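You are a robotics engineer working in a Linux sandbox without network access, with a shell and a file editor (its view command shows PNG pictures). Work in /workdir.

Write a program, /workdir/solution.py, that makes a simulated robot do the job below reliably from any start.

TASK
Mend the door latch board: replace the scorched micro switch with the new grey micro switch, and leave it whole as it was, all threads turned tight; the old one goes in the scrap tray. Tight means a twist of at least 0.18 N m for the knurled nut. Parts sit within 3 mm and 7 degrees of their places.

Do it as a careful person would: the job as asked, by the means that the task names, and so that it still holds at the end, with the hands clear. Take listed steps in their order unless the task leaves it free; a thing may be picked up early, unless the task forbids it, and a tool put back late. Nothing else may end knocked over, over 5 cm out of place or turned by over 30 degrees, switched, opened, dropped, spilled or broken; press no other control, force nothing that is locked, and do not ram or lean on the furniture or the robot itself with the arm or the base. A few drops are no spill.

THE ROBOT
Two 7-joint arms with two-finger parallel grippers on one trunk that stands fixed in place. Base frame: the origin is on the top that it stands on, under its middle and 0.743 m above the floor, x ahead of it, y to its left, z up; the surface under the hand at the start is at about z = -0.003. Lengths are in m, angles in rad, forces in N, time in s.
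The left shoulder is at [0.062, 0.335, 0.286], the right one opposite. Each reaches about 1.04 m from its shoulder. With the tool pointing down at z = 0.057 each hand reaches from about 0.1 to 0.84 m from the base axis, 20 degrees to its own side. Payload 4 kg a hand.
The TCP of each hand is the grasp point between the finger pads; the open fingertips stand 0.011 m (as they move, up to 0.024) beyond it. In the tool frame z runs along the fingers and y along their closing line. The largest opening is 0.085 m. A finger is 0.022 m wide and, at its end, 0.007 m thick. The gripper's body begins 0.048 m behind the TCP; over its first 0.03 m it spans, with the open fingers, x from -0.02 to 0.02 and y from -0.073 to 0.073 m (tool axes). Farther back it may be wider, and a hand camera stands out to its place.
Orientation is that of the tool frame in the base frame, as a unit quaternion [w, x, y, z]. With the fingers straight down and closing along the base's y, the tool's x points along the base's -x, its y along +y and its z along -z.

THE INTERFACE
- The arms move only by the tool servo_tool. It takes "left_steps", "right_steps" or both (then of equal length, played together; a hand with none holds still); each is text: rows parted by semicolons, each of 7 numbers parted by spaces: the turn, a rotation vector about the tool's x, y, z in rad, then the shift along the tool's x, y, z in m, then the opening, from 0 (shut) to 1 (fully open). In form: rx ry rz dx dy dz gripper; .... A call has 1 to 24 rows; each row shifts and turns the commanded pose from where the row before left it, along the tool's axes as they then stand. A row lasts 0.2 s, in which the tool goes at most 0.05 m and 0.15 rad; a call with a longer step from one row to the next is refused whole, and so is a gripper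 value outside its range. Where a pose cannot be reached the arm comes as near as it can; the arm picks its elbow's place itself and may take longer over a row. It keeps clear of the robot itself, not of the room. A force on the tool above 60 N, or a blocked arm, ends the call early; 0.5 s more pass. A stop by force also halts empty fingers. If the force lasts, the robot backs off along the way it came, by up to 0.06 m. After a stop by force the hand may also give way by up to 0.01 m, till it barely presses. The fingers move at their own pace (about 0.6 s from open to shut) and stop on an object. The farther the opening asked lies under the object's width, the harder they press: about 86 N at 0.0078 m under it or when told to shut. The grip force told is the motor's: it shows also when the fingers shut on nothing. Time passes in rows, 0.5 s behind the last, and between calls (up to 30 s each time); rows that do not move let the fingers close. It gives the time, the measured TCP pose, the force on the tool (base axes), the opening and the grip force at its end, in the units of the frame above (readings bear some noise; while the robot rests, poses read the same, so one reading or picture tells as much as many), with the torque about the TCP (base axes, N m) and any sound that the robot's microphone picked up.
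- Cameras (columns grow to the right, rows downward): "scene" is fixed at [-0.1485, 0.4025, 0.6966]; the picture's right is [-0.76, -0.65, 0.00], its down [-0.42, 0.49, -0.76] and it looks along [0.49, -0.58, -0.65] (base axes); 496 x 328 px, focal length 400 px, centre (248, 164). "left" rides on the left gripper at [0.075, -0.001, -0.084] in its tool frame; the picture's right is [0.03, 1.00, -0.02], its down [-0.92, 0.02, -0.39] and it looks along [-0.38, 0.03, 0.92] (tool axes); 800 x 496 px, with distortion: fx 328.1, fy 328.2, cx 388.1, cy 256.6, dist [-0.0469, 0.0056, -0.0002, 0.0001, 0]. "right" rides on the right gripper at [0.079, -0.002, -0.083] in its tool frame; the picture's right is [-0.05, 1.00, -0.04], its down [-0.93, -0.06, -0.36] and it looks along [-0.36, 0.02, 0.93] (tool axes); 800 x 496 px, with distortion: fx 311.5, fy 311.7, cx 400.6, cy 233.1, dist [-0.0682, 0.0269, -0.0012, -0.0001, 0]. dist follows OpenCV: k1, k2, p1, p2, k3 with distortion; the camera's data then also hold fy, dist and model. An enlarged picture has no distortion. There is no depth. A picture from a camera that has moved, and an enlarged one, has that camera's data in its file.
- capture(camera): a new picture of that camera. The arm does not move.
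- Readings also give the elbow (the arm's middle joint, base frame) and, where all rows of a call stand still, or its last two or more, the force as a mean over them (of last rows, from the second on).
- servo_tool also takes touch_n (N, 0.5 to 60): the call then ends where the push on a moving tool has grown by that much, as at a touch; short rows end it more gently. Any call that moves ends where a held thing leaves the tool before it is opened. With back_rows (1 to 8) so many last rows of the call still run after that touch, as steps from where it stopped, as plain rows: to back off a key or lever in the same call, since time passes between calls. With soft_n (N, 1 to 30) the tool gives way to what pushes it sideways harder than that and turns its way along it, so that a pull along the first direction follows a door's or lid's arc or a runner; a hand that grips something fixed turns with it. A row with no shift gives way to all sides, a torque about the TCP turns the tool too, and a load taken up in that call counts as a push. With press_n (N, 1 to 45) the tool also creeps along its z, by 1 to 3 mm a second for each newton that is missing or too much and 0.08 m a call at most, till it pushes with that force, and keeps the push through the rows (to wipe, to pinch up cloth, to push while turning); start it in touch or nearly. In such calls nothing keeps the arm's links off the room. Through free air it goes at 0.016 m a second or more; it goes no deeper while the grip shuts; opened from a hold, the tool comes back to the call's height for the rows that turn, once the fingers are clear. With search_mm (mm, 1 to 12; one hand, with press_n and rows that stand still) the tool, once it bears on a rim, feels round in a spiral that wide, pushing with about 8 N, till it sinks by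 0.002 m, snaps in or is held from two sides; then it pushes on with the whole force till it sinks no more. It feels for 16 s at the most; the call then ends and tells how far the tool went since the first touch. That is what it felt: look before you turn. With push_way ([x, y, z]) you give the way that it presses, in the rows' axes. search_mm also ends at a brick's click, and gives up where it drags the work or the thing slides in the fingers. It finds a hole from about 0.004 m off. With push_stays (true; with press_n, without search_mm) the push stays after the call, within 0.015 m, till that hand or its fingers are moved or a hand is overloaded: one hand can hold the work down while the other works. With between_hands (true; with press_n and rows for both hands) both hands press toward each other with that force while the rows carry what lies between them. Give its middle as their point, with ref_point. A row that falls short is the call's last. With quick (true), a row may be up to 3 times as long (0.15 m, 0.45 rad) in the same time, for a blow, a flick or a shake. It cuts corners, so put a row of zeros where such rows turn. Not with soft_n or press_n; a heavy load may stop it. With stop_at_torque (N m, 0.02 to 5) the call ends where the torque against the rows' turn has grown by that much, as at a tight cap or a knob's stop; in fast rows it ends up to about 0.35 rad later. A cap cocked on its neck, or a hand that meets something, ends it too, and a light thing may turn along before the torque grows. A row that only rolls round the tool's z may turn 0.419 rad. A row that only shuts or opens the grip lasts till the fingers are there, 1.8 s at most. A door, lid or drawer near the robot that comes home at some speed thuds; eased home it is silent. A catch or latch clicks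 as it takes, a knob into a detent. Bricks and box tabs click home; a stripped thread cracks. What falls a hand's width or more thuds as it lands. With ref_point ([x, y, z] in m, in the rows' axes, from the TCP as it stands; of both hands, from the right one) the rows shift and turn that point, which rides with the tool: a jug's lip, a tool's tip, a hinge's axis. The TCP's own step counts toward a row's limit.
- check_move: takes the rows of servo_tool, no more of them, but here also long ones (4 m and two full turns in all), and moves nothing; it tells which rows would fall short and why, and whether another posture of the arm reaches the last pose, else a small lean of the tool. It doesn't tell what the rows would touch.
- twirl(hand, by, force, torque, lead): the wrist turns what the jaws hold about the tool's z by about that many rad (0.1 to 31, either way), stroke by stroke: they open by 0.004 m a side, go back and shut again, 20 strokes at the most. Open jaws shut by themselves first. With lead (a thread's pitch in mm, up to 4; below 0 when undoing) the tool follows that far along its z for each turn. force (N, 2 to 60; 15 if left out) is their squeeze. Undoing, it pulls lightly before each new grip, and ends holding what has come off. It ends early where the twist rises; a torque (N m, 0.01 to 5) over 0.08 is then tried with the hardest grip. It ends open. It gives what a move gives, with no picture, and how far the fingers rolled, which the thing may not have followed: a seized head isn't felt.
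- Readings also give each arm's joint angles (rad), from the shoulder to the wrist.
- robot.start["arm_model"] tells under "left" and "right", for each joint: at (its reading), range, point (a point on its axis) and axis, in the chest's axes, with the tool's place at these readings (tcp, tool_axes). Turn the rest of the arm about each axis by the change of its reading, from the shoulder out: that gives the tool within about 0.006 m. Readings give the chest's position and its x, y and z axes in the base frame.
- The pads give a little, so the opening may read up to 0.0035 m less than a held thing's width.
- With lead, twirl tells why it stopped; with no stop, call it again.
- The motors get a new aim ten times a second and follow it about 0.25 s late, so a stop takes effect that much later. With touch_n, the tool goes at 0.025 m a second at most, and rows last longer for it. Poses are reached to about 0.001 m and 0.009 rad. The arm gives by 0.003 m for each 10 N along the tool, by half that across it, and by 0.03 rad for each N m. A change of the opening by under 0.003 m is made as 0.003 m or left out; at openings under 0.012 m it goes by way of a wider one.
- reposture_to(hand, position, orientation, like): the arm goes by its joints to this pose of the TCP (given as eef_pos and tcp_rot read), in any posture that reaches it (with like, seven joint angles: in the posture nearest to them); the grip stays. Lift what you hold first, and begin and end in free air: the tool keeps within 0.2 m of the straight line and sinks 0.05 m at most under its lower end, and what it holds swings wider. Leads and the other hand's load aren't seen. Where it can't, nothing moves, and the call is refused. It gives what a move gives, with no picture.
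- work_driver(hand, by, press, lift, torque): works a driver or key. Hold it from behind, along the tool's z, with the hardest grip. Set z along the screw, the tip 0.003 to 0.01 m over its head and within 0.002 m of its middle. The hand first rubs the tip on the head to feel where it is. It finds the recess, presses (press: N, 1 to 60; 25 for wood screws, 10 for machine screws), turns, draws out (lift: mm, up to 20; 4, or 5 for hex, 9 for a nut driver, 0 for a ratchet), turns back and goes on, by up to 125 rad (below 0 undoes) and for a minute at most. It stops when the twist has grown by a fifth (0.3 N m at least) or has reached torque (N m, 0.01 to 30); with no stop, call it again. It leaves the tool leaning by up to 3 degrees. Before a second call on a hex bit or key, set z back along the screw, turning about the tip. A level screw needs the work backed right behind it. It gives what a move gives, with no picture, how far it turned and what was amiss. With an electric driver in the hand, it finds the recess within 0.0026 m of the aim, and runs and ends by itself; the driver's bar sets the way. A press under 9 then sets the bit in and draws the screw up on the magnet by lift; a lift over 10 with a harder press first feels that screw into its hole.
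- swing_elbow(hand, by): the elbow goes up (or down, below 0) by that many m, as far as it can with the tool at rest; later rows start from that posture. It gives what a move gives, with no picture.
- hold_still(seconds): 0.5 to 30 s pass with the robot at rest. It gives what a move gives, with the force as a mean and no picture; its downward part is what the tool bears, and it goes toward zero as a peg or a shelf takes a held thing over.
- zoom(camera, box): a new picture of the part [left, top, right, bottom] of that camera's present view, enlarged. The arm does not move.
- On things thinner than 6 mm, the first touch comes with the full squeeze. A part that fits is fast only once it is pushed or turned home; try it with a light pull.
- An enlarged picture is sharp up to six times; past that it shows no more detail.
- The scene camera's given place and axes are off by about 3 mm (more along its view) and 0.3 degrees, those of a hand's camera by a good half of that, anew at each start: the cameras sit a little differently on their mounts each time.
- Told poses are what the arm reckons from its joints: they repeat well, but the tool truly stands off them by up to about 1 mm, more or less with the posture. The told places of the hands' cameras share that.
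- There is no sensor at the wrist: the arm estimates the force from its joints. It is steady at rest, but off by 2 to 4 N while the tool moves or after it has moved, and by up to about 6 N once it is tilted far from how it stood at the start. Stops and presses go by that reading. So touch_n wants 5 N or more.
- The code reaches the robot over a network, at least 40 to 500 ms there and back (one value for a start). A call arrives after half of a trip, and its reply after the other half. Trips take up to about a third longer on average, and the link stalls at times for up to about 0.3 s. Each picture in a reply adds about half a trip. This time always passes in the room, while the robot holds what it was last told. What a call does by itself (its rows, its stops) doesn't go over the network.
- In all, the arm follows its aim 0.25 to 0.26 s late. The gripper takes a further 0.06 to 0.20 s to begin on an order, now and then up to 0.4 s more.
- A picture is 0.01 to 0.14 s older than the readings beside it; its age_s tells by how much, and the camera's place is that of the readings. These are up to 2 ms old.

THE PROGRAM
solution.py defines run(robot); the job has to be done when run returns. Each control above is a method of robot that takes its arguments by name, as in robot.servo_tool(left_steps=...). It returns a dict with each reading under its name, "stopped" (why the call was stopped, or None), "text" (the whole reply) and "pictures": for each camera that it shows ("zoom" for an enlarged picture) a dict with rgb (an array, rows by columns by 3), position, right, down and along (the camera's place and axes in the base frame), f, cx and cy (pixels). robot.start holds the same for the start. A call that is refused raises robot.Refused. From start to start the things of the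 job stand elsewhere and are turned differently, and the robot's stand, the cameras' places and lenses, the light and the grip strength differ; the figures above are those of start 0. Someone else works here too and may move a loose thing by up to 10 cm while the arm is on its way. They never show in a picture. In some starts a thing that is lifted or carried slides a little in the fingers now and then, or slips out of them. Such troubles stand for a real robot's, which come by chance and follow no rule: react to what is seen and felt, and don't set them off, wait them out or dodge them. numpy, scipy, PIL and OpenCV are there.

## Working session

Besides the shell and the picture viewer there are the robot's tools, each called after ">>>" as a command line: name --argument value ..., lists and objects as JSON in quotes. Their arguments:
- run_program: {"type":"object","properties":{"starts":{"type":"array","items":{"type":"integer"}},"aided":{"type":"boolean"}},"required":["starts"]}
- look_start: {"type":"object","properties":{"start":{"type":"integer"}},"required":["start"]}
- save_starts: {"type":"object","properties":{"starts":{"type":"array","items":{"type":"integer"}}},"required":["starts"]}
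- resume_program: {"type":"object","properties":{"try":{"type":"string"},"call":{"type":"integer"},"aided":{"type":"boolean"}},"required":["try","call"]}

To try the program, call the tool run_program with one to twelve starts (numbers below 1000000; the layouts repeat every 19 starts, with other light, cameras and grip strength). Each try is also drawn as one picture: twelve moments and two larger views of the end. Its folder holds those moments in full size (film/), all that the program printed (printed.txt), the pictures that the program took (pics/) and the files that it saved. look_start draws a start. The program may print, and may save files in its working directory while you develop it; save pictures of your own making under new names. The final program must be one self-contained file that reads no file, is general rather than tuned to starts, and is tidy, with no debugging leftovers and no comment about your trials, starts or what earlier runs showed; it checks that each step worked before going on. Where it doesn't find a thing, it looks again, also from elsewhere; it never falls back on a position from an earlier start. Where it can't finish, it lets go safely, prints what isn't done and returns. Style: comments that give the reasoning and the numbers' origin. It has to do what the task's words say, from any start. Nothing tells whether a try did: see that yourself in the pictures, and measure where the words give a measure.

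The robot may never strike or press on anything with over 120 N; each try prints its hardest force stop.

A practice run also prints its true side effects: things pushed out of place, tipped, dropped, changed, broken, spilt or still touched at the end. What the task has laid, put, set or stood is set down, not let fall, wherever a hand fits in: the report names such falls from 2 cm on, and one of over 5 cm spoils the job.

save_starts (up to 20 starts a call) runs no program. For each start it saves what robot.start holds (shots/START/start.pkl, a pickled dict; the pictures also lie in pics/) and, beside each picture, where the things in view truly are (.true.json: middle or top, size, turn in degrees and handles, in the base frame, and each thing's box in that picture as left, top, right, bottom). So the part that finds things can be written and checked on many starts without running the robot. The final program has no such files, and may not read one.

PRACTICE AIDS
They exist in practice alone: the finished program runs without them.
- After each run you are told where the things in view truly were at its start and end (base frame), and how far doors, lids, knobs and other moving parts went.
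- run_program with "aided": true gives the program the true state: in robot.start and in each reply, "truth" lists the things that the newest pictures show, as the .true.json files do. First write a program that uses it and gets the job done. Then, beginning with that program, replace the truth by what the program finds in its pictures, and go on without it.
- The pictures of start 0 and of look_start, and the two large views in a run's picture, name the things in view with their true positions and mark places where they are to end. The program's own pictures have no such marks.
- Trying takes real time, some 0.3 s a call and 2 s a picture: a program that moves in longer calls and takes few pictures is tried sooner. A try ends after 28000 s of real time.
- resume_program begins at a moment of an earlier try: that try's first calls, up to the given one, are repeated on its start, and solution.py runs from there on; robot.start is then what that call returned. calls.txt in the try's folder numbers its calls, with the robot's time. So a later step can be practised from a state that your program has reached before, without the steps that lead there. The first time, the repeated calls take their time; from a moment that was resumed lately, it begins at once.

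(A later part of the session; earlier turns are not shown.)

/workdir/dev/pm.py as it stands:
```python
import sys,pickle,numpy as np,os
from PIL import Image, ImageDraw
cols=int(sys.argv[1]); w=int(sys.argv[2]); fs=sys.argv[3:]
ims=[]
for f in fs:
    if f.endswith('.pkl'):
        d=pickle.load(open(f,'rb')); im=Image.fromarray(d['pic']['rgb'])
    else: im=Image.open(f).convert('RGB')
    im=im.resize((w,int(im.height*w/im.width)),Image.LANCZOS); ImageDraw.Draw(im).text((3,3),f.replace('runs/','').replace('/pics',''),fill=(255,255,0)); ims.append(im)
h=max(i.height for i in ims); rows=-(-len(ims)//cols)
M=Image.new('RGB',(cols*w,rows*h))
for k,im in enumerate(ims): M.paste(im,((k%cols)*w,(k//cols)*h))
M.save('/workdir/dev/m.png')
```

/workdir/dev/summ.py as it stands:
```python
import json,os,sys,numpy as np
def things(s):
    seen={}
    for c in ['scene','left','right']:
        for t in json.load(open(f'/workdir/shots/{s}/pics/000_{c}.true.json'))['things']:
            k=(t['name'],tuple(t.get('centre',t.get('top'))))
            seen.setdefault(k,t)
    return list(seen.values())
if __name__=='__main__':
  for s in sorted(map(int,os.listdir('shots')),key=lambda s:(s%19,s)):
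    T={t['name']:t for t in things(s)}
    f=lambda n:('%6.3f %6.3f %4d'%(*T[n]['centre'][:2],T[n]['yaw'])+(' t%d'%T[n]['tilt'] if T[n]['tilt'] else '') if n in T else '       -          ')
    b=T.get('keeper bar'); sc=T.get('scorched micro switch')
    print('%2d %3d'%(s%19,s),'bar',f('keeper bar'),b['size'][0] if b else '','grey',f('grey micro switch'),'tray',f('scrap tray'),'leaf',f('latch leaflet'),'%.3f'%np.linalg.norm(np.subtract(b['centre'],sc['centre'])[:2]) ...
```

```bash
cd /workdir && python3 dev/summ.py; tail -22 runs/011_start5/log.txt | cut -c1-260
```

```text
 0   0 bar  0.210 -0.115  -88 0.169 grey  0.119 -0.171   -8 tray  0.264  0.134  -97 leaf  0.505 -0.094  -95 0.004
 0  19 bar  0.210 -0.115  -88 0.169 grey  0.119 -0.171   -8 tray  0.264  0.134  -97 leaf  0.505 -0.094  -95 0.004
 0  38 bar  0.210 -0.115  -88 0.169 grey  0.119 -0.171   -8 tray  0.264  0.134  -97 leaf  0.505 -0.094  -95 
 1   1 bar  0.228 -0.166  -86 0.171 grey  0.127 -0.244   37 tray  0.289  0.103  -85 leaf  0.468 -0.263  -97 0.004
 1  20 bar  0.228 -0.166  -86 0.171 grey  0.127 -0.244   37 tray  0.289  0.103  -85 leaf  0.468 -0.263  -97 0.004
 2   2 bar  0.233 -0.156  -49 0.181 grey  0.237  0.016  111 tray        -           leaf  0.509 -0.024  -38 0.004
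 2  21 bar  0.233 -0.156  -49 0.181 grey  0.237  0.016  111 tray        -           leaf  0.509 -0.024  -38 0.005
 3   3 bar  0.265 -0.167  -84 0.19 grey  0.154 -0.155 -150 tray  0.292  0.098  -84 leaf  0.548 -0.096  -77 0.005
 3  22 bar  0.265 -0.167  -84 0.19 grey  0.154 -0.155 -150 tray  0.292  0.098  -84 leaf  0.548 -0.096  -77 0.005
 4   4 bar  0.374  0.008  175 0.178 grey  0.214  0.072  -83 tray  0.665 -0.075 -179 leaf  0.318 -0.180  175 0.005
 4  23 bar  0.374  0.008  175 0.178 grey  0.214  0.072  -83 tray  0.665 -0.075 -179 leaf  0.319 -0.178  176 0.005
 5   5 bar  0.159 -0.200  -91 0.196 grey  0.199 -0.387 -170 tray  0.240  0.075  -85 leaf  0.481 -0.226  -96 0.005
 5  24 bar  0.159 -0.200  -91 0.196 grey  0.200 -0.387 -170 tray  0.240  0.075  -85 leaf  0.481 -0.226  -96 0.005
 6   6 bar  0.183 -0.130  -94 0.17 grey -0.016 -0.291   75 tray  0.274  0.142 -107 leaf  0.498 -0.139  -88 0.004
 6  25 bar  0.183 -0.130  -94 0.17 grey -0.016 -0.291   75 tray        -           leaf  0.498 -0.139  -88 0.004
 6  44 bar  0.183 -0.130  -94 0.17 grey -0.016 -0.291   75 tray  0.274  0.142 -107 leaf  0.498 -0.139  -88 0.004
 7   7 bar  0.286 -0.176  -48 0.188 grey  0.450 -0.176   52 tray  0.155  0.075  -35 leaf  0.550 -0.091  -46 0.004
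 7  26 bar  0.286 -0.176  -48 0.188 grey  0.450 -0.176   52 tray        -           leaf  0.550 -0.091  -46 0.004
 8   8 bar  0.534  0.003  177 0.196 grey  0.292  0.112 -104 tray        -           leaf  0.434 -0.268 -170 0.005
 8  27 bar  0.534  0.003  177 0.196 grey  0.292  0.112 -104 tray        -           leaf  0.434 -0.268 -170 0.005
 9   9 bar  0.226 -0.207  -91 0.172 grey  0.342 -0.176 -151 tray  0.302  0.051  -87 leaf  0.531 -0.112 -100 
 9  28 bar  0.226 -0.207  -91 0.172 grey  0.342 -0.175 -151 tray  0.302  0.051  -87 leaf  0.531 -0.112 -100 0.004
10  10 bar  0.246 -0.043  -86 0.169 grey  0.319  0.062   90 tray  0.304  0.226 -100 leaf  0.493 -0.143  -94 0.004
10  29 bar  0.246 -0.043  -86 0.169 grey  0.319  0.062   90 tray  0.304  0.226 -100 leaf  0.493 -0.143  -94 0.004
11  11 bar  0.260 -0.153  -85 0.178 grey  0.341 -0.052  168 tray  0.295  0.149  -95 leaf  0.566 -0.117  -84 0.004
11  30 bar  0.260 -0.153  -85 0.178 grey  0.341 -0.052  168 tray  0.295  0.149  -95 leaf  0.566 -0.117  -84 0.004
12  12 bar  0.364  0.091 -174 0.173 grey  0.546  0.052  175 tray  0.644  0.060 -168 leaf  0.488 -0.172 -167 0.004
12  31 bar  0.364  0.091 -174 0.173 grey  0.546  0.052  175 tray  0.644  0.060 -168 leaf  0.488 -0.172 -167 0.004
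13  13 bar  0.235  0.127 -141 0.184 grey  0.392  0.138  -90 tray  0.480  0.232 -139 leaf  0.408 -0.076 -141 0.005
13  32 bar  0.235  0.127 -141 0.184 grey  0.392  0.138  -90 tray  0.480  0.232 -139 leaf  0.408 -0.076 -141 0.005
14  14 bar  0.448  0.047 -179 0.168 grey  0.277  0.160  164 tray  0.739 -0.010  178 leaf  0.442 -0.275 -178 0.004
14  33 bar  0.448  0.047 -179 0.168 grey  0.277  0.160  164 tray        -           leaf  0.442 -0.275 -178 0.004
15  15 bar  0.290 -0.162  -50 0.17 grey  0.395 -0.276 -170 tray        -           leaf  0.534 -0.093  -32 0.004
15  34 bar  0.290 -0.162  -50 0.17 grey  0.395 -0.276 -170 tray        -           leaf  0.534 -0.093  -32 0.004
16  16 bar  0.272 -0.200  -91 0.173 grey  0.373 -0.023  -64 tray  0.337  0.090  -92 leaf  0.531 -0.239  -86 0.005
16  35 bar  0.272 -0.200  -91 0.173 grey  0.373 -0.023  -64 tray  0.337  0.090  -92 leaf  0.531 -0.239  -86 0.005
17  17 bar  0.234 -0.062  -88 0.181 grey  0.323 -0.079  147 tray  0.308  0.208  -87 leaf  0.503 -0.120  -79 0.004
17  36 bar  0.234 -0.062  -88 0.181 grey  0.323 -0.079  147 tray  0.308  0.208  -87 leaf  0.503 -0.120  -79 0.004
18  18 bar  0.215 -0.100  -85 0.171 grey  0.117 -0.207 -110 tray  0.249  0.160  -81 leaf  0.520 -0.178  -84 0.004
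18  37 bar  0.215 -0.100  -85 0.171 grey  0.117 -0.207 -110 tray  0.249  0.160  -81 leaf  0.520 -0.178  -84 0.004
122 check left hand would fall short: row 16 (row 16: the arm would meet the robot's body; short by 0.016 m and 0.0 rad; no clear posture reaches the last pose from here; it does with the tool turned by [-0.244, 0.122, 0.0] rad about the ba
Traceback (most recent call last):
  File "solution.py", line 1409, in run
    try: _run(_Spy(robot))
         ~~~~^^^^^^^^^^^^^
  File "solution.py", line 1358, in run
    Job(robot).work()
    ~~~~~~~~~~~~~~~^^
  File "solution.py", line 1345, in work
    self.undo(nut)
    ~~~~~~~~~^^^^^
  File "solution.py", line 1309, in undo
    first, last = self.over_nut(nut)
                  ~~~~~~~~~~~~~^^^^^
  File "solution.py", line 1276, in over_nut
    hand.go_over([self.nut_tool(nut, middle)], [0], 0.02)
    ~~~~~~~~~~~~^^^^^^^^^^^^^^^^^^^^^^^^^^^^^^^^^^^^^^^^^
  File "solution.py", line 813, in go_over
    raise Trouble("the hand found no clear way there")
<run_path>.Trouble: the hand found no clear way there

    cpu 5.832
```

```bash
cd /workdir && grep -h "scorched\|light\|tray\|new switch" runs/011_start3/log.txt runs/011_start7/log.txt | cut -c1-190; grep -h twirl runs/016*/calls.txt | cut -c1-200 | head; head -c 2500 runs/016*/printed.txt
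```

```text
    recognise scrap tray score 1.00 [0.291 0.099 -0.008] [1 1 0.61 0.61] ERR [-1.4 0.8 -0.8] yaw 96.1/-84.0 tilt 0.0/0
    recognise new switch score 0.97 [0.157 -0.151 -0.007] [0.97 0.35 0.62 0.37 0.36 0.25 0.46 0.31] ERR [-0.6 0.6 0.1] yaw -150.1/-150.0 tilt 0.0/0
    light [213 96 175]
    sight scorched switch score 0.93 [0.265 -0.167 0.008] [0.63 -0.24 0.06] ERR [0.3 0.5 -0.3] yaw -173.9/-174.0 tilt 0.0/0
    held scorched switch score 0.87 [0.265 -0.167 0.038] [-0.16 0.01 0.1] [-0 -0 0] ERR [0.1 0.1 -0.3] yaw -174.2/-174.0 tilt 0.2/0
    sight scrap tray score 0.91 [0.292 0.097 -0.008] [1.69 -2.03 0.49] ERR [0.3 -1.2 -0.3] yaw 96.0/-84.0 tilt 0.0/0
    held scorched switch score 0.84 [0.288 0.103 0.078] [0.3 0.01 -0.39] [0 0.01 -0] ERR [-0.1 0.5 0.2] yaw -83.6/-84.0 tilt 0.5/0
    sight scorched switch score 0.91 [0.29 0.101 -0.003] [-0.56 0.06 0.1] ERR [-0.3 0.6 0.9] yaw -84.3/-84.0 tilt 0.0/0
    sight new switch score 0.00 [0.157 -0.151 -0.007] [0.15 0.05 0.03] ERR [-12.4 56.6 0.2] yaw -149.7/-149.0 tilt 0.0/0
    recognise new switch score 0.96 [0.169 -0.207 -0.008] [0.96 0.34 0.51 0.45 0.67 0.17 0.63 0.41] ERR [-0.6 1.2 -0.6] yaw -149.0/-149.0 tilt 0.0/0
    sight new switch score 0.93 [0.169 -0.207 -0.007] [0.19 -0.58 0.44] ERR [-0.4 0.6 -0.1] yaw -148.9/-149.0 tilt 0.0/0
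    held new switch score 0.91 [0.169 -0.207 0.012] [0.4 -0.07 0.45] [0 0 0] ERR [-0.2 0.1 0.4] yaw -149.0/-149.0 tilt 0.3/0
    board near new switch score 0.76 [0.263 -0.167 -0.009] [-0.72 -0.49 -0.3] 
    held new switch score 0.93 [0.264 -0.167 0.04] [-0.32 0.05 0.43] [0 -0 -0] ERR [-0.9 -0.3 -0] yaw -173.6/-173.0 tilt 0.4/0
    sight new switch score 0.87 [0.264 -0.167 0.009] [-0.73 0.72 0.74] ERR [-0.9 0.5 0.1] yaw -173.8/-174.0 tilt 0.4/0
    recognise scrap tray score 0.76 [0.155 0.076 -0.003] [0.76 0.76 0.68 0.68] ERR [-0.1 1.5 -1] yaw -35.0/-35.0 tilt 0.0/0
    recognise new switch score 0.76 [0.448 -0.179 -0.002] [0.76 0.34 0.29 0.22 0.43 0.28 0.16 0.16] ERR [0.2 0.8 -0] yaw 51.7/52.0 tilt 0.0/0
    light [133 60 113]
    sight scorched switch score 0.87 [0.287 -0.176 0.014] [-0.12 -0.23 0.63] ERR [-0 0.2 0.3] yaw -137.6/-138.0 tilt 0.0/0
    held scorched switch score 0.83 [0.286 -0.176 0.044] [0.15 0.04 0.29] [-0 0 0] ERR [0.7 0.7 0.1] yaw -137.6/-138.0 tilt 0.3/0
    sight scrap tray score 0.89 [0.155 0.076 -0.004] [0.2 -0.6 -1.2] ERR [0.1 0.9 -2.2] yaw -34.1/-35.0 tilt 0.0/0
    held scorched switch score 0.78 [0.156 0.081 0.081] [0.16 -0.04 -0.24] [0 0.01 0] ERR [0.4 0.3 0.5] yaw -95.4/-95.0 tilt 0.6/0
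    sight scorched switch score 0.90 [0.156 0.081 0.001] [0.4 -0.34 1.74] ERR [0.3 0.2 0.5] yaw -94.4/-94.0 tilt 0.0/0
    sight new switch score 0.92 [0.448 -0.18 -0.002] [-0.14 -0.69 0.08] ERR [0 0.1 0.1] yaw 51.7/52.0 tilt 0.0/0
    held new switch score 0.93 [0.448 -0.181 0.017] [-0.16 -0.07 0.13] [0 0 0] ERR [-0.3 -0.5 0.5] yaw 51.6/52.0 tilt 0.1/0
    held new switch score 0.83 [0.143 -0.055 0.012] [-0.18 0 0.24] [0 -0 -0] ERR [-0.5 -0.4 0.4] yaw -137.7/-138.0 tilt 0.4/0
    sight new switch score 0.98 [0.143 -0.056 -0.003] [0.23 0.32 0.59] ERR [0.6 -0.4 -0.3] yaw -137.7/-138.0 tilt 0.0/0
    sight new switch score 0.94 [0.143 -0.055 -0.003] [0.21 0.2 -0.01] ERR [0.8 -0.3 -0.3] yaw -137.5/-138.0 tilt 0.0/0
    held new switch score 0.84 [0.143 -0.055 0.017] [-0.62 -0.06 -0.18] [0 0 0] ERR [-0.2 -0.3 -0.3] yaw -137.6/-137.0 tilt 0.2/0
    board near new switch score 0.77 [0.286 -0.176 -0.003] [-0.62 -0.66 -0.29] 
    held new switch score 0.95 [0.287 -0.176 0.044] [-0.3 0.02 0.32] [-0 -0 -0] ERR [-0.5 -0.6 -0.7] yaw -137.5/-137.0 tilt 0.1/0
    sight new switch score 0.77 [0.286 -0.176 0.013] [0.05 1.48 0.18] ERR [-0.4 0.2 -0.4] yaw -137.6/-137.0 tilt 0.4/0
374 638.5 s twirl
377 653.2 s twirl
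380 666.2 s twirl
383 678.8 s twirl
386 691.4 s twirl
389 704.4 s twirl
392 718.2 s twirl
395 731.3 s twirl
398 751.3 s twirl
```

```bash
cd /workdir && python3 dev/pm.py 3 520 runs/011_start3/o035_board.jpg runs/011_start3/o211* runs/011_start3/o227* runs/011_start3/o246* runs/011_start3/o204* runs/011_start3/o053* && cat dev/x_survey.py
```

```text
def run(robot):
    j=Job(robot); j.survey()
    for nut in j.nuts:
        nut.pose=nut.pose.moved(-5.3*MM*Z); j.over_nut(nut)
    j.take(j.new); j.park()
```

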